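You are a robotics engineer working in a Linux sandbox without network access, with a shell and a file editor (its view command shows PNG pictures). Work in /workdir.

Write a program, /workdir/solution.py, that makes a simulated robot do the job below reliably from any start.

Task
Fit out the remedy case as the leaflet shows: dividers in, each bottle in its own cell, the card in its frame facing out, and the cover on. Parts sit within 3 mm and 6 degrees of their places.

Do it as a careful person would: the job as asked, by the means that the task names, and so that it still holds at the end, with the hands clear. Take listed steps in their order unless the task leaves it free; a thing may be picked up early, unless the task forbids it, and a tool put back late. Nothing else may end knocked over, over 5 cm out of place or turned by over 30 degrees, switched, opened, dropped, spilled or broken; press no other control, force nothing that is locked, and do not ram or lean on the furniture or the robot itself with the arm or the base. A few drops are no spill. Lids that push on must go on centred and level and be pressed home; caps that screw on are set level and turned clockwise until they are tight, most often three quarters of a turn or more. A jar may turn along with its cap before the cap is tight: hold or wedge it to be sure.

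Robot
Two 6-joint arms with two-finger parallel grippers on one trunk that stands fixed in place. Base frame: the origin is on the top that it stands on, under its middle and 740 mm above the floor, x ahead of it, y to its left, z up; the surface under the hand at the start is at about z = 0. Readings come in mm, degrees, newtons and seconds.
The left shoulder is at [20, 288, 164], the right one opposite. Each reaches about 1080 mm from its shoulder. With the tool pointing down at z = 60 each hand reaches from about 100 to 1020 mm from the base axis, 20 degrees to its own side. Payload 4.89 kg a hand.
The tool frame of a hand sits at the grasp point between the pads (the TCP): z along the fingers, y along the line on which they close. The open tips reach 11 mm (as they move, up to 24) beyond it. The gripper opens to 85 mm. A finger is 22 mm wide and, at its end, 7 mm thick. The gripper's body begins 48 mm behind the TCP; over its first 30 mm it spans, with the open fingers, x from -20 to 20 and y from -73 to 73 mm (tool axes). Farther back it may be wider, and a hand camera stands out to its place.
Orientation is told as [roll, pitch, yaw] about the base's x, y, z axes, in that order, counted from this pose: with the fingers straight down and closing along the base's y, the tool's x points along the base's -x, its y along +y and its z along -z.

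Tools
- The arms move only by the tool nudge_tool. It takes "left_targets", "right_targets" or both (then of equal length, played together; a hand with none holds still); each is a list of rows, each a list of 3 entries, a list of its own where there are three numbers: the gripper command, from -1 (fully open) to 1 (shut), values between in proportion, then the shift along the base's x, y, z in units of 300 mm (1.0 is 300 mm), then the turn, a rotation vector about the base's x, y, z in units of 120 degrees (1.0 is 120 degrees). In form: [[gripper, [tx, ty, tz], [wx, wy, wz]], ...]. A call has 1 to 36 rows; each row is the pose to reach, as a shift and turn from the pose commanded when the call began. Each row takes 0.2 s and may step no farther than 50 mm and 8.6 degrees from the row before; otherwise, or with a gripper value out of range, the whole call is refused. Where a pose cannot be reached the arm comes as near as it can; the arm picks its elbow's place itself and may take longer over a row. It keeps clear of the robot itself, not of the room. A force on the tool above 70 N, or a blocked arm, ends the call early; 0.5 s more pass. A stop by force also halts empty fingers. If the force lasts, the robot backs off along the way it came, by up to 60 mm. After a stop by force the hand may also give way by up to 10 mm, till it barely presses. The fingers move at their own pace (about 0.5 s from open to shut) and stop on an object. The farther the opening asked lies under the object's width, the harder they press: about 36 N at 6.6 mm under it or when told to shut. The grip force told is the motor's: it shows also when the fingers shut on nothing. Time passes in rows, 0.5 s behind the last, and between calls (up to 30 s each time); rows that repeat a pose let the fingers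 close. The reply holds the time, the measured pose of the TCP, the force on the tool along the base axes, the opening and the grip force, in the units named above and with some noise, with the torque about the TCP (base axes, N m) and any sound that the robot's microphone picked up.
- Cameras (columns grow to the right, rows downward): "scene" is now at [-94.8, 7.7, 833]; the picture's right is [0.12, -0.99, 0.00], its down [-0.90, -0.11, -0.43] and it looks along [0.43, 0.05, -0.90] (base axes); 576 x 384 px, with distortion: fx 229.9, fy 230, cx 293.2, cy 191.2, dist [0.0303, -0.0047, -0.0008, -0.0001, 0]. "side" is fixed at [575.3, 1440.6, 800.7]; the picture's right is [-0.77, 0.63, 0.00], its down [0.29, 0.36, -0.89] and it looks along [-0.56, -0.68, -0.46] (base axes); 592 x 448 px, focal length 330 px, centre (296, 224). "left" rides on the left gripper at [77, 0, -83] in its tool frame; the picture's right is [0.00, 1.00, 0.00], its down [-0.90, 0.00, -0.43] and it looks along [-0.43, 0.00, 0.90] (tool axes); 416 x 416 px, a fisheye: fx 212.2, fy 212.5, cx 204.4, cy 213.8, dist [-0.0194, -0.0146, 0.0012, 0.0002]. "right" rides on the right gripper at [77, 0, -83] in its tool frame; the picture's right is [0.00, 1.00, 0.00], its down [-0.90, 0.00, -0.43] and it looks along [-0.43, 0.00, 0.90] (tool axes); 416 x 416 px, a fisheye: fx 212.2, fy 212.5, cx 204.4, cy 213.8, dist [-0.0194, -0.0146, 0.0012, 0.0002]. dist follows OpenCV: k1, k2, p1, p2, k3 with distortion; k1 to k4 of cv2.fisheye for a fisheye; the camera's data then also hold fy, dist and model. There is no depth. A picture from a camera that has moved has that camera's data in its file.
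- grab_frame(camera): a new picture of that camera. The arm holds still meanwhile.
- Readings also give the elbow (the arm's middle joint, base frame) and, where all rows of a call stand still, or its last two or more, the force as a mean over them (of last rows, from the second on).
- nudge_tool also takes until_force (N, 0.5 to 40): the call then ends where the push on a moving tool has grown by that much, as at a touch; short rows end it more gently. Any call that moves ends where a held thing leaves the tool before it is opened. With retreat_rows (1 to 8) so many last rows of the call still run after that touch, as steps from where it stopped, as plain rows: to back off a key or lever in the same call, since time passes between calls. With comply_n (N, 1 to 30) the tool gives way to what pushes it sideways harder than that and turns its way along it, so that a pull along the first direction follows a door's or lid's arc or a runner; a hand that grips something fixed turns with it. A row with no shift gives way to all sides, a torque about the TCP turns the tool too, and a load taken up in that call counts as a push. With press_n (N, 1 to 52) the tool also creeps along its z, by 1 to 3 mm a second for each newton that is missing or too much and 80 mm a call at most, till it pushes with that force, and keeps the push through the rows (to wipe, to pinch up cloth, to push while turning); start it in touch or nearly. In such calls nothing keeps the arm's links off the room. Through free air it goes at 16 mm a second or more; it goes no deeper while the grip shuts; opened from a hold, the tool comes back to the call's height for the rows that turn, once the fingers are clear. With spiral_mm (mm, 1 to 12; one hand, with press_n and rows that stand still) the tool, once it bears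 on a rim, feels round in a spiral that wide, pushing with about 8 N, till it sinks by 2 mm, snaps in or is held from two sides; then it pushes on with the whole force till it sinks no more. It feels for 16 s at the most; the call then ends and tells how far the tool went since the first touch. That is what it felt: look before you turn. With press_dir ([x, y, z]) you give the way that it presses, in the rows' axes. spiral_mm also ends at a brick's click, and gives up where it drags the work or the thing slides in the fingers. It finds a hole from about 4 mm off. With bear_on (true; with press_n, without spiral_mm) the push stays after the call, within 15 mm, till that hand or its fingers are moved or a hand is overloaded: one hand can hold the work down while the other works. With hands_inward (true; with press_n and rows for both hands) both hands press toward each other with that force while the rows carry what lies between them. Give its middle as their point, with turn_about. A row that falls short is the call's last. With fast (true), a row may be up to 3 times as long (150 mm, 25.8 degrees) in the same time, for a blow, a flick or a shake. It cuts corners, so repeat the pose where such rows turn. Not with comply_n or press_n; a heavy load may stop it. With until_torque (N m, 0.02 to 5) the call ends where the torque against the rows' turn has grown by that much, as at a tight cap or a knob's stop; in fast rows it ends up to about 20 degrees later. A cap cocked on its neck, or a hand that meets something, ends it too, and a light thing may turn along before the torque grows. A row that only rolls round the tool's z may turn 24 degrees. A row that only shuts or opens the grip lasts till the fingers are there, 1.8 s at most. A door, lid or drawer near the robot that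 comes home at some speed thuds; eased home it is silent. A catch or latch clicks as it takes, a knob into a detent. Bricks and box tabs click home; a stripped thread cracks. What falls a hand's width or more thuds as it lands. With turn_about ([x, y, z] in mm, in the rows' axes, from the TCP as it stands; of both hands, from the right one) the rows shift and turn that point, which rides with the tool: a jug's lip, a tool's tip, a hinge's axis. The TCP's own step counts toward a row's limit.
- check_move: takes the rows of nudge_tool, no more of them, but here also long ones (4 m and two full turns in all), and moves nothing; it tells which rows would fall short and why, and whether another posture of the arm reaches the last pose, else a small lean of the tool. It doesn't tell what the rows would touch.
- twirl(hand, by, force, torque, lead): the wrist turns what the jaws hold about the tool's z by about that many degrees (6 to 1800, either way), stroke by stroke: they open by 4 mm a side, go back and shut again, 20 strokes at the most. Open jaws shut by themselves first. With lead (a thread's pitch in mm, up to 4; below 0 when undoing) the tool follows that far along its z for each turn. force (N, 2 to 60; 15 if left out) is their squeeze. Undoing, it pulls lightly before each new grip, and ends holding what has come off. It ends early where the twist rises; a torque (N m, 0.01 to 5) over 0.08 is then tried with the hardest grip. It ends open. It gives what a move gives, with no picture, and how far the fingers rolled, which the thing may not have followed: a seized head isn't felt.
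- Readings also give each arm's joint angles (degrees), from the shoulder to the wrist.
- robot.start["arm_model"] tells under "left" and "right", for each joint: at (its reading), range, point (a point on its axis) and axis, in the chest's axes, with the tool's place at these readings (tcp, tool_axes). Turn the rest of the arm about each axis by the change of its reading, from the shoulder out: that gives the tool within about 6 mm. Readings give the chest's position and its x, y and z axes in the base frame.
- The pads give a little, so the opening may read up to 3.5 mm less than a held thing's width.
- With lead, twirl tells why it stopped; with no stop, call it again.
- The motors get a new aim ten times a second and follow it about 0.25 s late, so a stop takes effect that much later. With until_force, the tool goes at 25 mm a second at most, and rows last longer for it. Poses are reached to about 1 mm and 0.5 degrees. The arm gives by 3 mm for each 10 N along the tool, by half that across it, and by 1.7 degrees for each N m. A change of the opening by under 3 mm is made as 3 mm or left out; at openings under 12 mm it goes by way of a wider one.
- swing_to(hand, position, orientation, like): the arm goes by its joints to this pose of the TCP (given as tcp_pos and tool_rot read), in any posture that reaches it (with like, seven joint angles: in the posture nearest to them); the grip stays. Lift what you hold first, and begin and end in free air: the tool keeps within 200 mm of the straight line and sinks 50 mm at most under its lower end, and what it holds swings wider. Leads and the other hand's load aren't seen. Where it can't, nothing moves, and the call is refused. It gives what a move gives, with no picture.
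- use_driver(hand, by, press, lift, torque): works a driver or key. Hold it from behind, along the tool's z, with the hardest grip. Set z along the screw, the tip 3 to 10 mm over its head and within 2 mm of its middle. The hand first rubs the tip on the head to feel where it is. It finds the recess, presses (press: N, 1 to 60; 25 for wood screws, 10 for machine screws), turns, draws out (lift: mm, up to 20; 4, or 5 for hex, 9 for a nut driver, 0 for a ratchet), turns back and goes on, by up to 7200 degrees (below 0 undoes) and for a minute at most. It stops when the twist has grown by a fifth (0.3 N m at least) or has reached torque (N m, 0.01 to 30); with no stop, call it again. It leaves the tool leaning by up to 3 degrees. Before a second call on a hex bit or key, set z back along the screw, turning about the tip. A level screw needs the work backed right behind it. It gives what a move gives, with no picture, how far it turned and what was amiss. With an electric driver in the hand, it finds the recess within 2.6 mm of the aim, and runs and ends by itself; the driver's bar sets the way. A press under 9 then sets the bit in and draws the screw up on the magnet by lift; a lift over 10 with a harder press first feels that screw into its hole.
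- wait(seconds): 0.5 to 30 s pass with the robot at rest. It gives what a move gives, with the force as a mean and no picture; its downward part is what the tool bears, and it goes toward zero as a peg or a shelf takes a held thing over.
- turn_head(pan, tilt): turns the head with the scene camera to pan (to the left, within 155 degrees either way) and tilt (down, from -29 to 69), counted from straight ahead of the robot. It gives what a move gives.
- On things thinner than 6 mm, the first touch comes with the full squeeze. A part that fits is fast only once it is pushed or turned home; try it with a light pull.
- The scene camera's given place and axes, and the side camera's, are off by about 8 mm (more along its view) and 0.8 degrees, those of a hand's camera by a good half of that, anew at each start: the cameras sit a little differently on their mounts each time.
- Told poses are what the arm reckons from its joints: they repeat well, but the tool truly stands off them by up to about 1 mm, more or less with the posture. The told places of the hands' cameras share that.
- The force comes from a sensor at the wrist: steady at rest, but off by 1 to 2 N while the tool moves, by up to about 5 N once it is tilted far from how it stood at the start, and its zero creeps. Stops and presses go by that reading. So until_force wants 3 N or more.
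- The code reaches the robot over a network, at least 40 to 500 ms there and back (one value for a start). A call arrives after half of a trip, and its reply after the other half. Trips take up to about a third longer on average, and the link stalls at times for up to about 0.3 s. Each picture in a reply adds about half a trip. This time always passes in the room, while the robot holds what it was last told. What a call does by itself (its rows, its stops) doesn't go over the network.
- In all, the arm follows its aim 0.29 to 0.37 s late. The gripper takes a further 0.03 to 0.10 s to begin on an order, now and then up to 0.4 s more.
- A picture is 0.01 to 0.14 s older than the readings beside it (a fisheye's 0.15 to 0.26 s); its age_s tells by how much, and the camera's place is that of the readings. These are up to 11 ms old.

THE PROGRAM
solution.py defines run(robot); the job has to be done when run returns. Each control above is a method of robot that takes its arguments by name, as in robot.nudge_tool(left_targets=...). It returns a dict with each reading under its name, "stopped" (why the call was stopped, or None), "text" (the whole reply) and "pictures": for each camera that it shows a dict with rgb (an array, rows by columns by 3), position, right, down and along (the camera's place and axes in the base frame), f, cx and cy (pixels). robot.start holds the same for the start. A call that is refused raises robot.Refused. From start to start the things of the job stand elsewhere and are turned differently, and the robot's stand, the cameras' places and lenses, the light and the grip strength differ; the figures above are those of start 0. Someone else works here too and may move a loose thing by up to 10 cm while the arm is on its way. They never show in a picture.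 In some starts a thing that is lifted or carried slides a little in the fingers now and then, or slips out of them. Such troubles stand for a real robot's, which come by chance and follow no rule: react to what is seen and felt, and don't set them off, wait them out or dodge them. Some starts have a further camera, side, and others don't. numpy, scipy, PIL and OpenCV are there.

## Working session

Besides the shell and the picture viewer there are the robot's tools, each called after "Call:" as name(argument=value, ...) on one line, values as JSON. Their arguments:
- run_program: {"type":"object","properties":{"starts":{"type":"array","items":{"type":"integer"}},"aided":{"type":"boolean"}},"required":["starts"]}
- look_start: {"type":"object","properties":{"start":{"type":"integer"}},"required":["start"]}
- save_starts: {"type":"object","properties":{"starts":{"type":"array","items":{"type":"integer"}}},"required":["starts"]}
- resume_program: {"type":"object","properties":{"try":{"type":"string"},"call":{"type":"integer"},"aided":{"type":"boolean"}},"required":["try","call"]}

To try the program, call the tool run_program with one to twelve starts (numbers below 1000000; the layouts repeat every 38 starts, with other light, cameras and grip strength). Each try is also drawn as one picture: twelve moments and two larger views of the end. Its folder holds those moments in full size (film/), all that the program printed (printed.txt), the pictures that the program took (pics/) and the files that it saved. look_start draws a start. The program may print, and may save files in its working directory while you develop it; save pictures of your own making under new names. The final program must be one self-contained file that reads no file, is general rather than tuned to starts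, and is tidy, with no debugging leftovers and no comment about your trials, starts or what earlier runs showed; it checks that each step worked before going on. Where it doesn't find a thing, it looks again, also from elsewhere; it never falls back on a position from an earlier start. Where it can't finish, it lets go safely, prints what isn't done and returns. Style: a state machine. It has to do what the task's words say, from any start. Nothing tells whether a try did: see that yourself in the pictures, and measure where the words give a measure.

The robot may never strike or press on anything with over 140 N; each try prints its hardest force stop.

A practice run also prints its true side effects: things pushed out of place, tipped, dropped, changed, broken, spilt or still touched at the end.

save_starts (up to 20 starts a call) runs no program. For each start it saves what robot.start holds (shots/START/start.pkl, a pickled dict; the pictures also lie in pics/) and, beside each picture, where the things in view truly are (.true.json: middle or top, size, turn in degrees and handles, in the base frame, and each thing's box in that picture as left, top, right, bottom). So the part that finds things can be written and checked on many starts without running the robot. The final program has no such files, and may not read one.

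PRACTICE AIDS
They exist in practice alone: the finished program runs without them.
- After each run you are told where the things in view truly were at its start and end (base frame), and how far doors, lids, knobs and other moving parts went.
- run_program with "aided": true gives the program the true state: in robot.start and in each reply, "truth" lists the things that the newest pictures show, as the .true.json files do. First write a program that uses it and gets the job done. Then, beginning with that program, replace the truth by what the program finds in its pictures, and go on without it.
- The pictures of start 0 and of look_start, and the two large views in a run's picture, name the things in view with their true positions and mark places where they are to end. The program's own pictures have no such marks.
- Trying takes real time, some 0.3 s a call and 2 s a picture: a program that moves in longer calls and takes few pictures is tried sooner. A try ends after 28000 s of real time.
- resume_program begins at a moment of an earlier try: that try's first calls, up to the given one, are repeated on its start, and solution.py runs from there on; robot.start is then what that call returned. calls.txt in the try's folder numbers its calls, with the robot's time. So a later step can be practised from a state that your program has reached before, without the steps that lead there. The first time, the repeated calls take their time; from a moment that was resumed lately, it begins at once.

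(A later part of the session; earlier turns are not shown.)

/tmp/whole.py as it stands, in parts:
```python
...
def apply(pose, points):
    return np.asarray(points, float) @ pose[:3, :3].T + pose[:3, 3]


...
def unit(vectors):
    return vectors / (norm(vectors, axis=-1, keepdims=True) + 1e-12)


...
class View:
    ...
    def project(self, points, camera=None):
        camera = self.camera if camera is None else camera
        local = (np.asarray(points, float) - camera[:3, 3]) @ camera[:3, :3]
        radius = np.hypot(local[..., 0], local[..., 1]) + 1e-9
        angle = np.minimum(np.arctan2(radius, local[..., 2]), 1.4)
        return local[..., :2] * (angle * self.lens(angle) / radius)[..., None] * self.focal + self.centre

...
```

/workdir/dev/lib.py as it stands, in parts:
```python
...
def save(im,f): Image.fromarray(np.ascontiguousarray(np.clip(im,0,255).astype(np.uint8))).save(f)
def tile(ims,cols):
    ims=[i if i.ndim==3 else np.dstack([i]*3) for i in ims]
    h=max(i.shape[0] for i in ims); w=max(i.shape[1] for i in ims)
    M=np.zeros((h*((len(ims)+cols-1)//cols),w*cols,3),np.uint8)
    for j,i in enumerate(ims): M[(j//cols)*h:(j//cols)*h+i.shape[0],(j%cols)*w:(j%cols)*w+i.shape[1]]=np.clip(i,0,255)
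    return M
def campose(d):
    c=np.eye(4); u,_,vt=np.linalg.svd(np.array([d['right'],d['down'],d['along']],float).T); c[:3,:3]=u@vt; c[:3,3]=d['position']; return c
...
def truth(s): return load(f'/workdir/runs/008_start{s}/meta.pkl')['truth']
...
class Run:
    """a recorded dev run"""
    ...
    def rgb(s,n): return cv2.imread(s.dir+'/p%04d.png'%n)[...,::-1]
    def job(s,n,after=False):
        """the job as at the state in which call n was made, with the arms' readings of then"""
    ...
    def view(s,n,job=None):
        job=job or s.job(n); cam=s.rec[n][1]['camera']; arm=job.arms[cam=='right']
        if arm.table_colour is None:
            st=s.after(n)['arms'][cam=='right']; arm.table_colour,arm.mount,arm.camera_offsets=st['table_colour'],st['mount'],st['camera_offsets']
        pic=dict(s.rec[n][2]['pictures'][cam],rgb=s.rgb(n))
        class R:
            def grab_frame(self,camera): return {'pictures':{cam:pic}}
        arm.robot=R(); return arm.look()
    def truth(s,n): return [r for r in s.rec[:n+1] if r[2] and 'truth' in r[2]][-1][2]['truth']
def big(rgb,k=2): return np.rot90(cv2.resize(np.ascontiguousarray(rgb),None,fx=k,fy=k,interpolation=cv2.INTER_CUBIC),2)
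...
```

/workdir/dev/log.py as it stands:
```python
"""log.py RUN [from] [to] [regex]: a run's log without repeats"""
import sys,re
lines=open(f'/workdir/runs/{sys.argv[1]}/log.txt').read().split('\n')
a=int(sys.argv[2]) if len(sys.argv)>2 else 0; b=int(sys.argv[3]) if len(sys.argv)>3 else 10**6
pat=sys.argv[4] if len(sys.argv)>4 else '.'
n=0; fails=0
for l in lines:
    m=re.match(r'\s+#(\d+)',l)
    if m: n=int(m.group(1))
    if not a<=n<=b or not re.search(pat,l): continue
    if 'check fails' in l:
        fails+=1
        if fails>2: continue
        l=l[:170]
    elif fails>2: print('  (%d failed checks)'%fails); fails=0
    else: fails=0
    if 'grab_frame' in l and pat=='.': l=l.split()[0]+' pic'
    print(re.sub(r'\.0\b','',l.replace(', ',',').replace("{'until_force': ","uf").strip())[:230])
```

```bash
cd /workdir; python3 dev/log.py 034_start75 509 640 | cut -c1-210 | grep -v 'check fails' | head -150
```

```text
#509 pic
fit see_case q 0.63 n 349 at [305.3,-13.2,0,0,0,-94.4] moved [-0,0.4,0,0,0,0.3]
CHOOSE
APPROACH cover
#511 859s r rows 11  pos [490.8,-44.4,160.3] rot [0,-0.1,25.7] F [-0.4,0.2,-0.4] T [-0.04,-0.06,-0.01] w 0
#512 861s r rows 3  pos [490.7,-44.3,160.2] rot [0,-0.1,25.6] F [-0.3,0.2,-0.6] T [-0.06,-0.05,-0.01] w 49.2
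#513 pic
fit find_cover q 0.53 n 186 at [490,-44,0,0,0,85.5] moved [0.3,-0.5,0,0,0,-1.5]
fit find_cover q 0.53 n 185 at [489.9,-44,0,0,0,85.5] moved [0.4,-0.4,0,0,0,4.5]
fit find_cover q 0.53 n 186 at [490,-44,0,0,0,85.5] moved [0.3,-0.4,0,0,0,1.5]
GRASP cover
#514 863s r rows 2  pos [489.8,-44,136.1] rot [-0.1,-0.1,25.6] F [0.1,0.6,-1] T [-0.08,0,0] w 49.2
#515 865s r rows 7 uf6} pos [489.7,-44.1,106.8] rot [-0.1,-0.1,25.7] F [-0.1,0.5,-0.5] T [-0.1,-0.02,0.01] w 49.2
#516 866s r rows 3  pos [489.7,-43.9,107] rot [0,-0.1,25.7] F [0.1,0.6,-0.8] T [-0.07,-0.09,0.07] w 25.6
#517 pic
fit see_hold q 0.59 n 161 at [490.8,-44.1,0,-0.1,-0.1,85.6] moved [-0.2,-1,0,0,0,-0.1]
CARRY cover
#518 868s r rows 10  pos [490.1,-44,207.5] rot [0,-0.2,25.7] F [0.1,0.6,-1.2] T [-0.1,0,-0.01] w 0 STOP stopped in row 8 (right hand): the held thing left the tool; the commanded pose is now the measured one
RECOVER cover
#519 870s r rows 3  pos [490,-44,207.5] rot [0,-0.1,25.7] F [0.3,0.7,-1.1] T [-0.11,0.03,-0.01] w 44.8
#520 871s r rows 2  pos [490,-44,207.5] rot [0,-0.1,25.7] F [0,0.9,-1.3] T [-0.14,0,-0.02] w 44.8
CHOOSE
SEARCH cover
#522 875s r rows 15  pos [450,-286.2,599.2] rot [0.1,0,-0.1] F [0.4,0.7,-0.6] T [-0.12,0.06,-0.01] w 44.8
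#524 881s l rows 26  pos [330.3,279.6,330.2] rot [0.1,9.9,0] F [0.4,-1.4,0.9] T [0.21,0.03,-0.02] w 34.8
#525 pic
#527 883s l rows 7  pos [469.6,279.7,300] rot [-0.1,-0.1,0] F [-0.2,-1.6,0.2] T [0.2,-0.03,0.01] w 34.8
#528 pic
#530 886s l rows 9  pos [470,60.3,299.7] rot [-0.1,-0.1,0] F [-0.1,-1.2,0.3] T [0.16,0,0] w 34.8
#531 pic
#533 888s l rows 7  pos [330.2,59.7,330.5] rot [0,10,0] F [0.6,-1.2,0.3] T [0.19,0.08,-0.02] w 34.8
#534 pic
#536 892s l rows 13  pos [450,286.3,599.9] rot [0.2,-0.1,0] F [0,-1.5,-0.2] T [0.19,-0.01,-0.01] w 34.8
#538 895s r rows 11  pos [330,-330,329.9] rot [-0.1,9.7,-0.1] F [0.6,0.7,-0.1] T [-0.1,0.08,0.03] w 44.8
#539 pic
#541 897s r rows 7  pos [469.6,-329.6,300.4] rot [0.1,0.1,-0.1] F [0,0.6,-0.9] T [-0.1,0,-0.01] w 44.8
#542 pic
#544 900s r rows 8  pos [469.7,-130.1,300.2] rot [0,0,-0.1] F [0,0,-0.4] T [-0.01,-0.01,0] w 44.8
#545 pic
#547 902s r rows 7  pos [330.2,-130.6,329.7] rot [0.1,10.2,-0.1] F [0.3,0.8,-0.8] T [-0.08,0.06,0.02] w 44.8
#548 pic
fit see_case q 0.68 n 4453 at [304.8,-12.8,0,0,0,-94.6] moved [-0.3,-0.5,0,0,0,-0.2]
fit find_cover q 0.65 n 2320 at [481.6,-42.8,0,0,0,82.6] moved [-1.5,-0.7,0,0,0,-4.4]
fit find_cover q 0.65 n 2319 at [481.6,-42.8,0,0,0,82.6] moved [-1.5,-0.9,0,0,0,1.6]
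fit find_cover q 0.65 n 2321 at [481.6,-42.8,0,0,0,82.6] moved [-1.5,-0.8,0,0,0,-1.4]
fit find_cover q 0.18 n 1909 at [288.6,-55.8,45,0,0,171.7] moved [1.7,0.7,0,0,0,0.7]
fit find_cover q 0.17 n 1989 at [287.6,-55.6,45,0,0,176.8] moved [2.8,0.4,0,0,0,-0.2]
fit find_cover q 0.19 n 1928 at [284.9,-55.4,45,0,0,174.8] moved [5.5,0.7,0,0,0,0.8]
cpu 11.1
CHOOSE
APPROACH cover
#550 915s r rows 10  pos [481.4,-43,160.2] rot [-0.2,0,22.7] F [0.2,0,-0.5] T [-0.02,0.03,0] w 44.8
#551 917s r rows 3  pos [481.9,-42.4,160.1] rot [-0.2,0,22.7] F [0.4,0.4,-0.8] T [-0.07,0.05,0] w 48.8
#552 pic
fit find_cover q 0.59 n 187 at [480.9,-42.7,0,0,0,82.2] moved [0.3,-0.3,0,0,0,-1.8]
fit find_cover q 0.58 n 186 at [480.9,-42.7,0,0,0,82.2] moved [0.3,-0.3,0,0,0,4.2]
fit find_cover q 0.59 n 187 at [480.9,-42.7,0,0,0,82.2] moved [0.3,-0.3,0,0,0,1.2]
fit find_cover q 0.14 n 142 at [363.3,-36.6,45,0,0,23.1] moved [-0.2,-1.7,0,0,0,-3.9]
fit find_cover q 0.15 n 143 at [363.3,-36.1,45,0,0,22.7] moved [0.1,-1.2,0,0,0,1.7]
fit find_cover q 0.14 n 142 at [363.3,-36.4,45,0,0,23] moved [-0,-1.5,0,0,0,-1]
GRASP cover
#553 919s r rows 2  pos [481.1,-42.3,136.2] rot [-0.2,0,22.2] F [0.6,0.8,-0.3] T [-0.12,0.07,-0.03] w 48.8
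#554 921s r rows 7 uf6} pos [480.7,-42.4,106.7] rot [-0.2,0,22.2] F [0.6,0.6,-0.1] T [-0.1,0.08,0] w 48.8
#555 923s r rows 3  pos [480.7,-42.5,106.9] rot [-0.2,0,22.3] F [-0.1,-0.1,-0.1] T [0.15,0.06,0.03] w 25.6
#556 pic
fit see_hold q 0.56 n 162 at [481.9,-43.3,0,-0.1,0.2,82.1] moved [-0.3,-1.2,0,0,0,-0.2]
CARRY cover
#557 926s r rows 10  pos [480.7,-42.7,236.5] rot [-0.2,0,22.2] F [0.2,0.4,-3.9] T [-0.06,0.02,-0.01] w 25.6
#559 928s r rows 6  pos [412,39.6,236.9] rot [0,0,25.7] F [0.3,0.4,-3.3] T [-0.06,0.04,-0.02] w 25.6
#560 pic
fit see_case q 0.62 n 554 at [303.9,-12.4,0,0,0,-94.6] moved [-0.4,-0.9,0,0,0,-0.1]
INSERT cover
#561 930s r rows 4  pos [302.4,-12.1,231.7] rot [-0.1,0,25.7] F [0.6,1.2,-3] T [-0.17,0.1,-0.01] w 25.6
#562 933s r rows 14 uf5} pos [303,-12,168.6] rot [-0.1,0,25.7] F [0.7,1,-3.6] T [-0.16,0.09,0.01] w 25.6
#563 937s r rows 19 uf18} pos [303.5,-12.4,152.8] rot [-0.1,-0.1,27.9] F [0.3,0.1,-3.1] T [-0.08,0.02,0.03] w 25.6 STOP stopped in row 17 (right hand): the force on the tool changed by as much as was asked; the
#564 pic
held chamomile spra [12.1,17.9,-97.8] tilt 0
fit see_hold q 0.20 n 163 at [304.4,-13,46.9,0,0,87.5] moved [-0.1,0.5,0,0,0,-0.2]
fit see_hold q 0.19 n 162 at [304.2,-12.7,46.9,0,0,85.2] moved [0.1,0.7,0,0,0,-2.6]
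#565 939s r rows 3  pos [296,-5.3,162.6] rot [-2.8,-1.2,25.8] F [1.7,-0.2,-3.9] T [-0.06,-0.08,0.07] w 25.6
#566 943s r rows 36 uf15} pos [297.8,-5.6,159.9] rot [-2.4,-1.3,25.5] F [-0.4,-0.7,0.6] T [-0.29,-0.03,-0.06] w 25.6 STOP stopped in row 17 (right hand): the force on the tool changed by as much as was asked; t
#567 945s r rows 25 uf20} pos [297.1,-4.4,159.6] rot [-2.5,-1.3,25.6] F [-0.1,1.3,-2.3] T [-0.13,0.04,0.03] w 25.6 STOP stopped in row 9 (right hand): the force on the tool changed by as much as was asked; the 
#568 946s r rows 3  pos [310.2,-18.9,162.9] rot [2.3,0.9,25.4] F [1.1,0.7,-3] T [-0.14,-0.08,0.08] w 25.6
#569 949s r rows 36 uf15} pos [310,-19.1,159.7] rot [2.7,1.1,25.5] F [0.2,1,-2.5] T [-0.13,-0.05,0.05] w 25.6 STOP stopped in row 10 (right hand): the force on the tool changed by as much as was asked; the comm
#570 952s r rows 24 uf20} pos [310.5,-19.6,159.4] rot [2.7,1.2,25.5] F [0.6,0.5,-3] T [-0.11,0.03,0.01] w 25.6 STOP stopped in row 10 (right hand): the force on the tool changed by as much as was asked; the com
#571 953s r rows 3  pos [295.5,-4.9,162.6] rot [-2.8,-1.6,25.6] F [1.4,0.1,-2.9] T [-0.18,0.01,0.05] w 25.6
#572 958s r rows 36 uf15} pos [300,-8.5,159.3] rot [-2.1,-1.1,26.1] F [0.8,0.5,-2.9] T [-0.15,0.15,0] w 25.6 STOP stopped in row 22 (right hand): the force on the tool changed by as much as was asked; the comma
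#573 961s r rows 24 uf20} pos [300,-7.7,158.1] rot [-1.7,-1.3,26.5] F [0.3,2.6,-2.7] T [-0.05,0.11,0.08] w 25.6 STOP stopped in row 11 (right hand): the force on the tool changed by as much as was asked; the co
#574 962s r rows 3  pos [309.2,-18.8,163.8] rot [2.3,1.2,25.1] F [0.5,0.8,-3] T [-0.17,0.08,-0.01] w 25.6
#575 966s r rows 36 uf15} pos [308.4,-16.6,159.3] rot [2.3,0.7,25.7] F [0.1,1.2,-2.6] T [-0.14,0.1,0] w 25.6 STOP stopped in row 16 (right hand): the force on the tool changed by as much as was asked; the comma
#576 968s r rows 24 uf20} pos [309.1,-17.1,158.8] rot [2.1,0.5,25.8] F [0.6,0.2,-2.3] T [-0.12,-0.02,0.03] w 25.6 STOP stopped in row 10 (right hand): the force on the tool changed by as much as was asked; the 
SET_ASIDE cover
#577 971s r rows 9  pos [308.2,-16.3,276.3] rot [2.2,0.6,25.7] F [-0.2,1,-3.7] T [-0.14,-0.04,-0.02] w 25.6
#579 973s r rows 8  pos [479.9,-42.8,275.5] rot [0,-0.2,22.4] F [0,0.8,-3.3] T [-0.14,0.02,0] w 25.6
#580 974s r rows 2  pos [479.7,-42.7,275.5] rot [0,-0.2,22.4] F [0.1,1,-3.3] T [-0.16,0.02,0] w 25.6
#581 982s r rows 36 uf4} pos [479.7,-41.8,111.7] rot [0.2,-0.2,22.4] F [-0.1,1.3,-2] T [-0.06,0.02,-0.01] w 25.2 STOP stopped in row 36 (right hand): the force on the tool changed by as much as was asked; the c
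#582 984s r rows 3  pos [479.8,-41.6,111.7] rot [-0.1,0.2,22.4] F [0.9,1.1,-0.6] T [-0.16,0.13,0] w 44.8
#583 985s r rows 4  pos [479.9,-41.8,160.1] rot [-0.1,0.2,22.4] F [0.4,1.2,-1] T [-0.18,0.06,-0.01] w 44.8
SEARCH cover
#585 990s r rows 16  pos [450.4,-286.1,599.8] rot [-0.2,0.1,0.1] F [0.2,0.8,-0.5] T [-0.14,0.05,-0.01] w 44.8
#587 992s l rows 11  pos [329.9,379.8,329.7] rot [0.1,9.9,0] F [0.6,-1.2,0.1] T [0.18,0.08,0] w 34.8
#588 pic
#590 995s l rows 7  pos [469.8,380.2,299.9] rot [0.1,0.1,0] F [-0.1,-0.8,0.1] T [0.09,-0.01,0.01] w 34.8
#591 pic
#593 998s l rows 9  pos [470,159.8,300] rot [0.1,0.1,0] F [0,-0.8,0] T [0.11,0.01,0] w 34.8
#594 pic
#596 1000s l rows 7  pos [329.5,160.6,330.4] rot [-0.1,10,0] F [1.2,-1.1,-0.2] T [0.16,0.17,-0.01] w 34.8
#597 pic
#599 1003s l rows 12  pos [449.9,286.2,599.9] rot [-0.1,0.2,0] F [-0.5,-0.7,0.3] T [0.07,-0.07,-0.01] w 34.8
#601 1006s r rows 11  pos [329.7,-230.5,330.2] rot [-0.2,10.2,0] F [0.1,0.6,-0.6] T [-0.06,0.02,0.01] w 44.8
#602 pic
#604 1009s r rows 7  pos [470.5,-229.9,299.8] rot [-0.1,-0.2,0.1] F [-0.1,1.1,-0.8] T [-0.17,-0.01,-0.01] w 44.8
#605 pic
#607 1011s r rows 8  pos [469.9,-29.2,300.3] rot [-0.1,-0.2,0.1] F [0.4,0.7,-1] T [-0.11,0.04,0] w 44.8
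#608 pic
#610 1014s r rows 7  pos [330.1,-30,330.3] rot [0,9.9,0.1] F [0.2,1.3,-0.8] T [-0.18,0.03,0.03] w 44.8
#611 pic
fit see_case q 0.69 n 4227 at [304.7,-13,0,0,0,-94.7] moved [0.5,0.8,0,0,0,-0.1]
fit find_cover q 0.67 n 2163 at [480.8,-42.4,0,0,0,79.4] moved [0.4,-1.2,0,0,0,4.4]
fit find_cover q 0.68 n 2162 at [480.8,-42.4,0,0,0,79.4] moved [0.3,-1.2,0,0,0,1.4]
fit find_cover q 0.67 n 2166 at [480.8,-42.4,0,0,0,79.4] moved [0.2,-1.2,0,0,0,-1.6]
fit find_cover q 0.16 n 2003 at [327.2,-40,45,0,0,74.4] moved [3.5,6.7,0,0,0,-0.6]
fit find_cover q 0.15 n 1944 at [328.5,-41.6,45,0,0,79.2] moved [2.9,4.8,0,0,0,-1.8]
fit find_cover q 0.15 n 1954 at [328.6,-41.7,45,0,0,78.8] moved [2.5,4.8,0,0,0,0.8]
cpu 10.3
CHOOSE
APPROACH cover
#613 1026s r rows 9  pos [480.2,-42.6,159.6] rot [-0.2,0.1,19.3] F [-0.1,1.4,-0.7] T [-0.22,-0.01,-0.01] w 44.8
#614 1027s r rows 3  pos [480.1,-42.5,159.6] rot [-0.2,0.1,19.3] F [0,1.3,-0.7] T [-0.19,0,0.01] w 48.8
#615 pic
fit find_cover q 0.64 n 186 at [480.1,-41.6,0,0,0,78.8] moved [0.8,0.2,0,0,0,3.8]
fit find_cover q 0.64 n 186 at [480.1,-41.6,0,0,0,78.8] moved [0.8,0.1,0,0,0,-2.2]
fit find_cover q 0.63 n 186 at [480.1,-41.6,0,0,0,78.8] moved [0.8,0.2,0,0,0,0.8]
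fit find_cover q 0.18 n 135 at [350.6,-23.3,45,0,0,11.9] moved [1.5,0.5,0,0,0,-0.1]
fit find_cover q 0.15 n 132 at [349.2,-26.2,45,0,0,75.5] moved [-2.1,-0.5,0,0,0,0.5]
fit find_cover q 0.18 n 136 at [350.3,-25.2,45,0,0,27.7] moved [0.4,-1.5,0,0,0,0.7]
GRASP cover
#616 1030s r rows 2  pos [480.2,-41.1,135.6] rot [-0.2,0.1,18.8] F [0.1,1.3,-0.4] T [-0.2,0,0.02] w 48.8
#617 1032s r rows 7 uf6} pos [480.2,-41.3,106.1] rot [-0.2,0.1,18.8] F [0.6,0.6,-0.1] T [-0.1,0.1,-0.01] w 48.8
#618 1033s r rows 3  pos [480,-41.3,106.3] rot [-0.1,0.1,18.8] F [0.6,1.3,-0.3] T [-0.23,0.04,0.03] w 25.6
#619 pic
fit see_hold q 0.56 n 163 at [480.3,-41.8,0,0,0.1,79] moved [-0.2,-0.5,-0,0,0,0.2]
CARRY cover
#620 1036s r rows 10  pos [479.6,-41.7,236.3] rot [-0.2,0.1,18.8] F [0.1,0.8,-3.8] T [-0.12,0.01,-0.02] w 25.6
#622 1038s r rows 6  pos [413.1,38,236.4] rot [0,0,25] F [0.7,0.9,-3.3] T [-0.13,0.09,0] w 25.6
#623 pic
fit see_case q 0.76 n 541 at [304,-12.4,0,0,0,-94.7] moved [-0.5,-0.7,0,0,0,0.1]
INSERT cover
#624 1040s r rows 4  pos [303.7,-12.1,231.1] rot [0,0,25] F [0.9,1.1,-3] T [-0.16,0.13,0.01] w 25.6
#625 1044s r rows 14 uf5} pos [303.8,-12.2,168.5] rot [0,0,25] F [0.5,1.4,-3.2] T [-0.21,0.06,0.02] w 25.6
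```

```bash
cd /workdir; python3 dev/log.py 034_start69 415 512 'offset_in_case|INSPECT|APPROACH|TRUTH|held' | cut -c1-180 | head -90; python3 dev/errs2.py 034 2>&1 | head -12
```

```text
fit offset_in_case q 0.61 n 57 at [254.4,135.7,8,0,0,85.8] moved [0.3,-1.3,0,0,0,-0]
INSPECT card
fit offset_in_case q 0.64 n 133 at [155.1,10.7,8,0,0,85.8] moved [-1.4,1.3,0,0,0,-0]
fit offset_in_case q 0.75 n 129 at [157.3,55.6,8,0,0,85.8] moved [-0.4,0,0,0,0,-0]
fit offset_in_case q 0.68 n 117 at [160.6,100.2,8,0,0,85.8] moved [1.3,1.8,0,0,0,-0]
fit offset_in_case q 0.82 n 142 at [164.8,144.9,8,0,0,85.8] moved [0.7,0.3,0,0,0,-0]
fit offset_in_case q 0.71 n 121 at [200.1,7.1,8,0,0,85.8] moved [-0.7,-0.4,0,0,0,-0]
fit offset_in_case q 0.77 n 102 at [202.3,51.7,8,0,0,85.8] moved [-0,0.8,0,0,0,-0]
fit offset_in_case q 0.76 n 99 at [206,96.6,8,0,0,85.8] moved [1.1,0.3,0,0,0,-0]
fit offset_in_case q 0.76 n 125 at [208.6,140,8,0,0,85.8] moved [1,-0.4,0,0,0,-0]
fit offset_in_case q 0.65 n 119 at [242.7,4.9,8,0,0,85.8] moved [-0.3,0,0,0,0,-0]
fit offset_in_case q 0.65 n 101 at [247.4,47.5,8,0,0,85.8] moved [0.5,0,0,0,0,-0]
fit offset_in_case q 0.57 n 106 at [250,91.4,8,0,0,85.8] moved [-0,-0.4,0,0,0,-0]
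fit offset_in_case q 0.64 n 119 at [253.9,135.8,8,0,0,85.8] moved [0.7,-1,0,0,0,-0]
APPROACH blue dropper bottle
held valerian dropp [0.2,-0.9,-32.9] tilt 1
held valerian dropp [0.1,-0.4,-32.8] tilt 1
fit offset_in_case q 0.76 n 68 at [161.7,98.2,8,0,0,85.8] moved [0.8,-0.6,0,0,0,0]
APPROACH green dropper bottle
held nettle dropper [1.6,-0.3,-34.7] tilt 0
held nettle dropper [1.3,-0.4,-35.3] tilt 0
fit offset_in_case q 0.85 n 66 at [165.8,143.1,8,0,0,85.8] moved [1,0.9,0,0,0,-0]
INSPECT card
fit offset_in_case q 0.68 n 135 at [155.1,10.8,8,0,0,85.8] moved [-0.6,-0,0,0,0,-0]
fit offset_in_case q 0.74 n 125 at [157.5,55.7,8,0,0,85.8] moved [0.2,1,0,0,0,-0]
fit offset_in_case q 0.68 n 123 at [160.4,97.9,8,0,0,85.8] moved [1,1.1,0,0,0,-0]
fit offset_in_case q 0.83 n 135 at [165.7,143.3,8,0,0,85.8] moved [0.7,0.2,0,0,0,-0]
fit offset_in_case q 0.74 n 128 at [200.3,7.1,8,0,0,85.8] moved [-0.6,-0.3,0,0,0,-0]
fit offset_in_case q 0.80 n 100 at [202.4,51.8,8,0,0,85.8] moved [-0.3,-0.1,0,0,0,-0]
fit offset_in_case q 0.71 n 103 at [206.1,96.6,8,0,0,85.8] moved [0.6,-0.4,0,0,0,-0]
fit offset_in_case q 0.76 n 126 at [208.7,139.9,8,0,0,85.8] moved [-0,0,0,0,0,-0]
fit offset_in_case q 0.62 n 117 at [242.9,5,8,0,0,85.8] moved [-0.1,0.1,0,0,0,-0]
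fit offset_in_case q 0.59 n 106 at [247.5,47.5,8,0,0,85.8] moved [0.6,0.1,0,0,0,-0]
fit offset_in_case q 0.58 n 105 at [250.1,91.4,8,0,0,85.8] moved [0,-0.4,0,0,0,-0]
fit offset_in_case q 0.59 n 118 at [253.9,135.7,8,0,0,85.8] moved [0.7,-0.8,0,0,0,-0]
APPROACH blue dropper bottle
held valerian dropp [-0.4,-0.2,-33.5] tilt 0
held valerian dropp [-0.6,-0.4,-34.2] tilt 0
fit offset_in_case q 0.76 n 67 at [162.4,97.5,8,0,0,85.8] moved [0.5,-1.1,0,0,0,0]
INSPECT card
fit offset_in_case q 0.68 n 130 at [155.1,10.9,8,0,0,85.8] moved [-1.8,0.7,0,0,0,-0]
fit offset_in_case q 0.73 n 123 at [157.4,55.7,8,0,0,85.8] moved [-0.4,0.1,0,0,0,-0]
fit offset_in_case q 0.69 n 125 at [161,97.6,8,0,0,85.8] moved [0.4,0.7,0,0,0,-0]
fit offset_in_case q 0.85 n 137 at [165.8,143.6,8,0,0,85.8] moved [0.9,0.2,0,0,0,-0]
fit offset_in_case q 0.72 n 124 at [200.3,7.1,8,0,0,85.8] moved [-0.7,-0.3,0,0,0,-0]
fit offset_in_case q 0.81 n 97 at [202.5,51.9,8,0,0,85.8] moved [-0.3,-0.1,0,0,0,-0]
fit offset_in_case q 0.70 n 100 at [206.2,96.8,8,0,0,85.8] moved [0.7,-0.5,0,0,0,-0]
fit offset_in_case q 0.76 n 124 at [208.9,140,8,0,0,85.8] moved [1,-0.5,0,0,0,-0]
fit offset_in_case q 0.68 n 113 at [242.9,5,8,0,0,85.8] moved [-0.2,0,0,0,0,-0]
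fit offset_in_case q 0.60 n 103 at [247.5,47.7,8,0,0,85.8] moved [0.6,0.1,0,0,0,-0]
fit offset_in_case q 0.63 n 105 at [250.2,91.6,8,0,0,85.8] moved [0.1,-0.4,0,0,0,-0]
fit offset_in_case q 0.63 n 116 at [254,136,8,0,0,85.8] moved [0.9,-0.9,0,0,0,-0]
APPROACH yellow dropper bottle
held arnica dropper [-0.9,-0.7,-33.5] tilt 0
held arnica dropper [-1.8,-0.1,-33.9] tilt 1
fit offset_in_case q 0.76 n 67 at [159.5,56.1,8,0,0,85.7] moved [0.6,0.4,0,0,0,0]
INSPECT card
fit offset_in_case q 0.65 n 130 at [155.4,10.8,8,0,0,85.8] moved [-0.2,0.7,0,0,0,0]
fit offset_in_case q 0.73 n 122 at [159.4,54.9,8,0,0,85.8] moved [0.1,0.1,0,0,0,0]
fit offset_in_case q 0.75 n 121 at [160.8,97.5,8,0,0,85.8] moved [0.4,0.9,0,0,0,0]
fit offset_in_case q 0.82 n 139 at [165.8,143.5,8,0,0,85.8] moved [0.8,0.1,0,0,0,0]
fit offset_in_case q 0.73 n 126 at [200.3,7,8,0,0,85.8] moved [-0.7,-0.3,0,0,0,0]
fit offset_in_case q 0.78 n 101 at [202.5,51.8,8,0,0,85.8] moved [-0.3,-0.1,0,0,0,0]
fit offset_in_case q 0.71 n 104 at [206,96.6,8,0,0,85.8] moved [0.5,-0.3,0,0,0,0]
fit offset_in_case q 0.78 n 125 at [208.9,139.9,8,0,0,85.8] moved [1.4,0.4,0,0,0,0]
fit offset_in_case q 0.66 n 115 at [242.9,5,8,0,0,85.8] moved [-0.1,0.1,0,0,0,0]
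fit offset_in_case q 0.59 n 106 at [247.7,47.4,8,0,0,85.8] moved [0.5,-0.1,0,0,0,0]
fit offset_in_case q 0.60 n 108 at [250.3,91.6,8,0,0,85.8] moved [0.2,-0.4,0,0,0,0]
fit offset_in_case q 0.59 n 117 at [254.1,135.9,8,0,0,85.8] moved [1.3,-0.1,0,0,0,0]
APPROACH card
/workdir/dev/errs2.py:48: RuntimeWarning: Mean of empty slice.
  a=np.array(E[n]); print(n,len(a),a.mean(0),a.std(0))
numpy/_core/_methods.py:144: RuntimeWarning: invalid value encountered in scalar divide
  ret = ret.dtype.type(ret / rcount)
numpy/_core/_methods.py:222: RuntimeWarning: Degrees of freedom <= 0 for slice
  ret = _var(a, axis=axis, dtype=dtype, out=out, ddof=ddof,
numpy/_core/_methods.py:180: RuntimeWarning: invalid value encountered in divide
  arrmean = um.true_divide(arrmean, div, out=arrmean,
numpy/_core/_methods.py:214: RuntimeWarning: invalid value encountered in scalar divide
  ret = ret.dtype.type(ret / rcount)
034_start62 1.2 1.3 0.4 0.3 1.1 0.6 1.2 1.1 1.0 1.0  -   - 
034_start65 0.5 0.8 1.0 0.4 1.1 0.5 0.2 0.2 2.2 0.5  -   - 
```

```bash
cd /workdir/dev; sed -n 1,60p lib.py; cat > t67.py <<'E'
from lib import *
r=Run('034_start75')
for n in (556,560,564,619,623,627):
    if r.rec[n][0]!='grab_frame': print(n,'no'); continue
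    print(n,[ (t['name'],t['centre'],t['yaw'],t['tilt']) for t in r.truth(n) if 'cover' in t['name'] or 'case' in t['name']])
save(tile([big(r.rgb(n)) if False else r.rgb(n) for n in (556,560,564,627)],2),'c75') if False else None
import cv2
im=np.vstack([np.hstack([r.rgb(556),r.rgb(560)]),np.hstack([r.rgb(564),r.rgb(627)])])
cv2.imwrite('/workdir/v/c75.png',cv2.resize(im,None,fx=1.4,fy=1.4)[...,::-1])
E
python3 t67.py; grep -h -A1 'see_hold' ../runs/034*/log.txt | grep -B1 -E 'rows 3 ' | grep -c see_hold
```

```text
import glob,pickle,sys,time,json,os
import numpy as np
np.set_printoptions(precision=2,suppress=True,linewidth=200)
_src=''.join(open(f).read() for f in sorted(glob.glob('/workdir/src/[a-y]_*.py')))
open('/tmp/whole.py','w').write(_src); sys.path.insert(0,'/tmp')
from whole import *
from PIL import Image
def load(f): return pickle.load(open(f,'rb'))
def save(im,f): Image.fromarray(np.ascontiguousarray(np.clip(im,0,255).astype(np.uint8))).save(f)
def tile(ims,cols):
    ims=[i if i.ndim==3 else np.dstack([i]*3) for i in ims]
    h=max(i.shape[0] for i in ims); w=max(i.shape[1] for i in ims)
    M=np.zeros((h*((len(ims)+cols-1)//cols),w*cols,3),np.uint8)
    for j,i in enumerate(ims): M[(j//cols)*h:(j//cols)*h+i.shape[0],(j%cols)*w:(j%cols)*w+i.shape[1]]=np.clip(i,0,255)
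    return M
def campose(d):
    c=np.eye(4); u,_,vt=np.linalg.svd(np.array([d['right'],d['down'],d['along']],float).T); c[:3,:3]=u@vt; c[:3,3]=d['position']; return c
def dataview(s,n,mount=None):
    m=load(f'/workdir/runs/008_start{s}/meta.pkl'); d=load(f'/workdir/runs/008_start{s}/{n}.pkl')
    h,(p,R),o=m['reads'][n]; tool=np.eye(4); tool[:3,:3]=R@np.diag([-1.,1,-1]); tool[:3,3]=p
    bias=np.mean([np.array(load(f'/workdir/runs/008_start{s}/{k}.pkl')['position'])-r[1][0]-r[1][1]@[77,0,-82.6] for k,r in m['reads'].items() if r[0]==h],0)
    c=shifted(campose(d),-bias)
    return View(d,c if mount is None else c@mount,[(finger_screen(o),tool)],np.mean([np.median(load(f'/workdir/runs/008_start{s}/{n[0]}_s{i}.pkl')['rgb'][40:220,90:326].reshape(-1,3),0) for i in (0,1)],0))
def truth(s): return load(f'/workdir/runs/008_start{s}/meta.pkl')['truth']
def truecase(s):
    t=truth(s)[0]; return frame(*t['centre'][:2],0,t['yaw'])@frame(0,4)
def xyy(T): return np.array([T[0,3],T[1,3],yaw_of(T)])
def six(T): return np.r_[T[:3,3],Rotation.from_matrix(T[:3,:3]).as_rotvec(degrees=True)]
def overlay(v,solid,pose,k=4,size=None,pad=14):
    pts,found,n,st=match_edges(v,solid,pose,2)
    im=cv2.resize(v.rgb,None,fx=k,fy=k,interpolation=cv2.INTER_CUBIC); im=np.clip(im*(200/np.percentile(im,99)),0,255).astype(np.uint8)
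    px=v.project(apply(pose,pts))
    for p,q,s in zip(px,found,st):
        ok=s>0.03 and norm(p-q)<1
        cv2.circle(im,tuple(np.round((p+0.5)*k-0.5).astype(int)),1,(0,255,255) if ok else (255,0,255),-1)
    c=v.project(pose[None,:3,3]) if not len(px) else px
    a=np.maximum((c.min(0)-pad)*k,0).astype(int); b=((c.max(0)+pad)*k).astype(int)
    return np.rot90(im[a[1]:b[1],a[0]:b[0]],2)
STARTS=[1,3,5,14,16,20,22,23,24,35]
import whole
class Run:
    """a recorded dev run"""
    def __init__(s,name):
        s.dir=f'/workdir/runs/{name}'; s.rec,s.states=load(s.dir+'/rec.pkl')
    def state(s,n): return pickle.loads([x for x in s.states if x[0]<n][-1][2])
    def after(s,n): return pickle.loads([x for x in s.states if x[0]>=n][0][2])
    def rgb(s,n): return cv2.imread(s.dir+'/p%04d.png'%n)[...,::-1]
    def job(s,n,after=False):
        """the job as at the state in which call n was made, with the arms' readings of then"""
        class R: start=s.rec[0][2]; Refused=Exception
        job=Job(R()); st=s.after(n) if after else s.state(n)
        for p,d in zip(job.scene.parts,st['parts']): vars(p).update({k:v for k,v in d.items() if k in ('pose','fitted','tries','in_rack','origin')})
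        vars(job.scene).update(st['scene'])
        for a,d in zip(job.arms,st['arms']): vars(a).update(d)
        job.arm=job.arms[st['arm']]; job.part=job.scene.parts[st['part']] if st['part'] is not None else None
        vars(job).update(st['job'])
        last=[r for r in s.rec[:n+1] if r[2] and 'left_tcp_pos' in r[2]][-1][2]
        for a in job.arms: a.read(last); a.aim=a.pose
        return job
    def view(s,n,job=None):
556 [('walnut remedy case', [301.0, -12.0, 24.0], -95.0, 0)]
560 [('walnut remedy case', [301.0, -12.0, 24.0], -95.0, 0)]
564 [('walnut remedy case', [301.0, -12.0, 24.0], -95.0, 0)]
619 [('walnut remedy case', [301.0, -12.0, 24.0], -95.0, 0)]
623 [('walnut remedy case', [301.0, -12.0, 24.0], -95.0, 0)]
627 [('walnut remedy case', [301.0, -12.0, 24.0], -95.0, 0)]
13
```

View /workdir/v/c75.png

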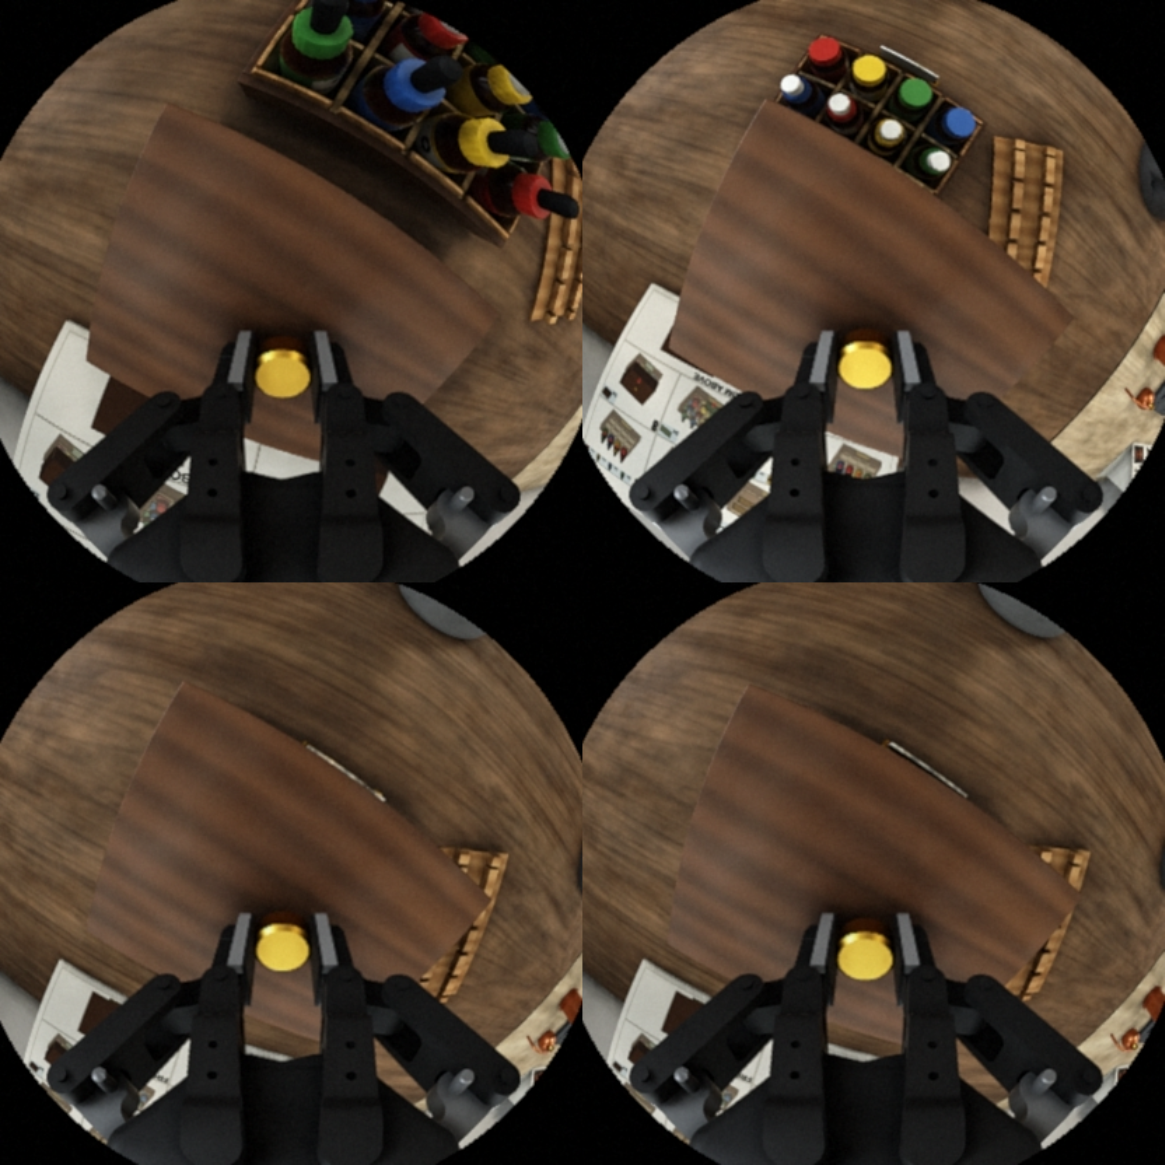

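```bash
cd /workdir; ls; ls shots | head -50; ls runs/034_start62 runs/034_start62/film | head -30; ls runs/034_start62/pics | wc -l; cat shots/1/pics/*scene.true.json | head -c 1500
```

```text
dev
pics
runs
shots
solution.py
src
start0
v
0
1
10
11
12
13
14
15
16
17
18
19
2
20
21
22
23
24
25
26
27
28
29
3
30
31
32
33
34
35
36
37
4
5
6
7
8
9
runs/034_start62:
calls.txt
film
film.png
log.txt
p0005.png
p0008.png
p0011.png
p0014.png
p0019.png
p0022.png
p0025.png
p0028.png
p0031.png
p0034.png
p0037.png
p0042.png
p0045.png
p0048.png
p0052.png
p0056.png
p0060.png
p0065.png
p0073.png
p0077.png
p0081.png
p0085.png
p0090.png
p0098.png
p0102.png
208
{"time_s": 0.0, "things": [{"name": "walnut remedy case", "centre": [262.0, 201.0, 24.0], "size": [192.0, 156.0, 48.0], "yaw": -90.0, "tilt": 0, "foot_top_z": [0.0, 48.0], "box": [417, 198, 462, 227]}, {"name": "long divider", "centre": [375.0, 415.0, 22.0], "size": [179.0, 4.0, 32.0], "yaw": -104.0, "tilt": 0, "foot_top_z": [6.0, 38.0], "box": [419, 191, 428, 199]}, {"name": "long divider", "centre": [410.0, 406.0, 22.0], "size": [179.0, 4.0, 32.0], "yaw": -104.0, "tilt": 0, "foot_top_z": [6.0, 38.0], "box": [422, 189, 432, 198]}, {"name": "short divider", "centre": [270.0, 441.0, 22.0], "size": [135.0, 4.0, 32.0], "yaw": -104.0, "tilt": 0, "foot_top_z": [6.0, 38.0], "box": [403, 194, 411, 202]}, {"name": "short divider", "centre": [305.0, 432.0, 22.0], "size": [135.0, 4.0, 32.0], "yaw": -104.0, "tilt": 0, "foot_top_z": [6.0, 38.0], "box": [407, 194, 415, 200]}, {"name": "short divider", "centre": [340.0, 424.0, 22.0], "size": [135.0, 4.0, 32.0], "yaw": -104.0, "tilt": 0, "foot_top_z": [6.0, 38.0], "box": [415, 193, 420, 198]}, {"name": "yarrow dropper bottle", "centre": [241.0, 51.0, 52.0], "size": [34.0, 34.0, 103.0], "yaw": 78.0,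 "tilt": 0, "foot_top_z": [0.0, 103.0], "box": [458, 214, 467, 232]}, {"name": "arnica dropper bottle", "centre": [80.0, 145.0, 52.0], "size": [34.0, 34.0, 103.0], "yaw": 28.0, "tilt": 0, "foot_top_z": [0.0, 103.0], "box": [424, 217, 433, 235]}, {"name": "valerian dropper bottle", "centre": [368.0, -35.0, 52.0], "size": [34.0, 34.0, 103.0], "yaw":
```

View /workdir/runs/034_start75/film.png

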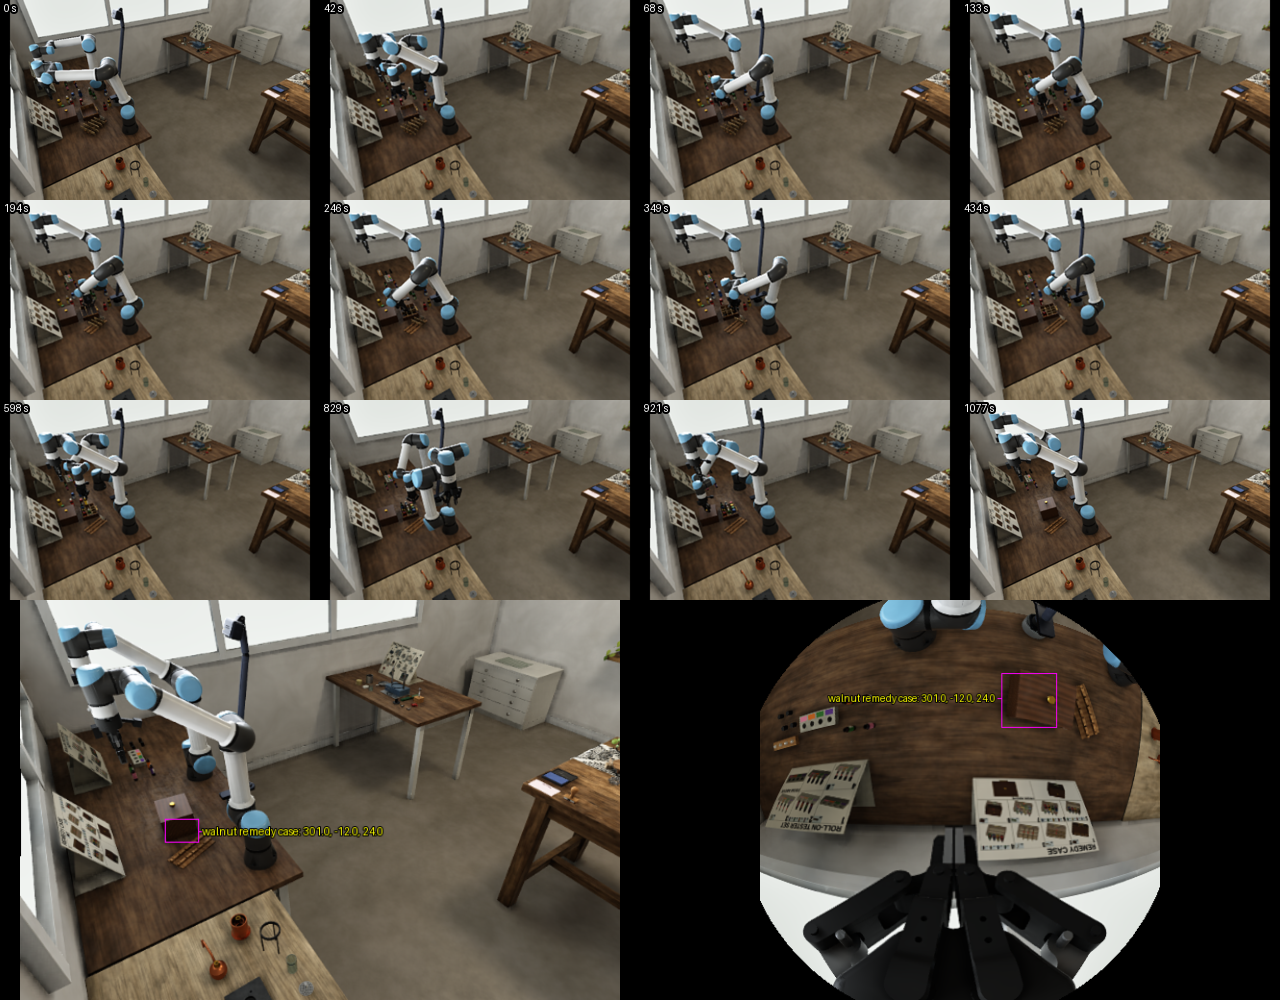

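```bash
cd /workdir/dev; ls ../v | grep -i leaf; cat > t68.py <<'E'
from lib import *
def rect(name):
    r=Run(name); job=r.job(60); L=job.scene.leaflet
    us,vs=np.meshgrid(np.arange(213,-213,-0.5),np.arange(300,0,-0.5))
    P=apply(L,np.stack([0*us,us,vs],-1).reshape(-1,3))
    acc=np.zeros((len(P),3)); W=np.zeros(len(P))
    best=[]
    for n in range(len(r.rec)):
        if r.rec[n][0]!='grab_frame': continue
        d=list(r.rec[n][2]['pictures'].values())[0]; c=campose(d)
        mid=apply(L,[0,0,150]); ray=mid-c[:3,3]
        if unit(ray)@c[:3,2]>0.6: best.append((abs(unit(ray)@L[:3,0])/norm(ray),n))
    n=max(best)[1]; v=r.view(n)
    px=v.project(P).reshape(*us.shape,2).astype(np.float32)
    im=cv2.remap(v.rgb,px,None,cv2.INTER_CUBIC)
    return cv2.resize(np.clip(im*230/np.percentile(im,98),0,255),None,fx=0.6,fy=0.6,interpolation=cv2.INTER_AREA)
names=sorted(n for n in os.listdir('../runs') if n.startswith('034'))
save(tile([rect(n) for n in names],3),'../v/leaf12.png')
E
python3 t68.py
```

```text
(no output)
```

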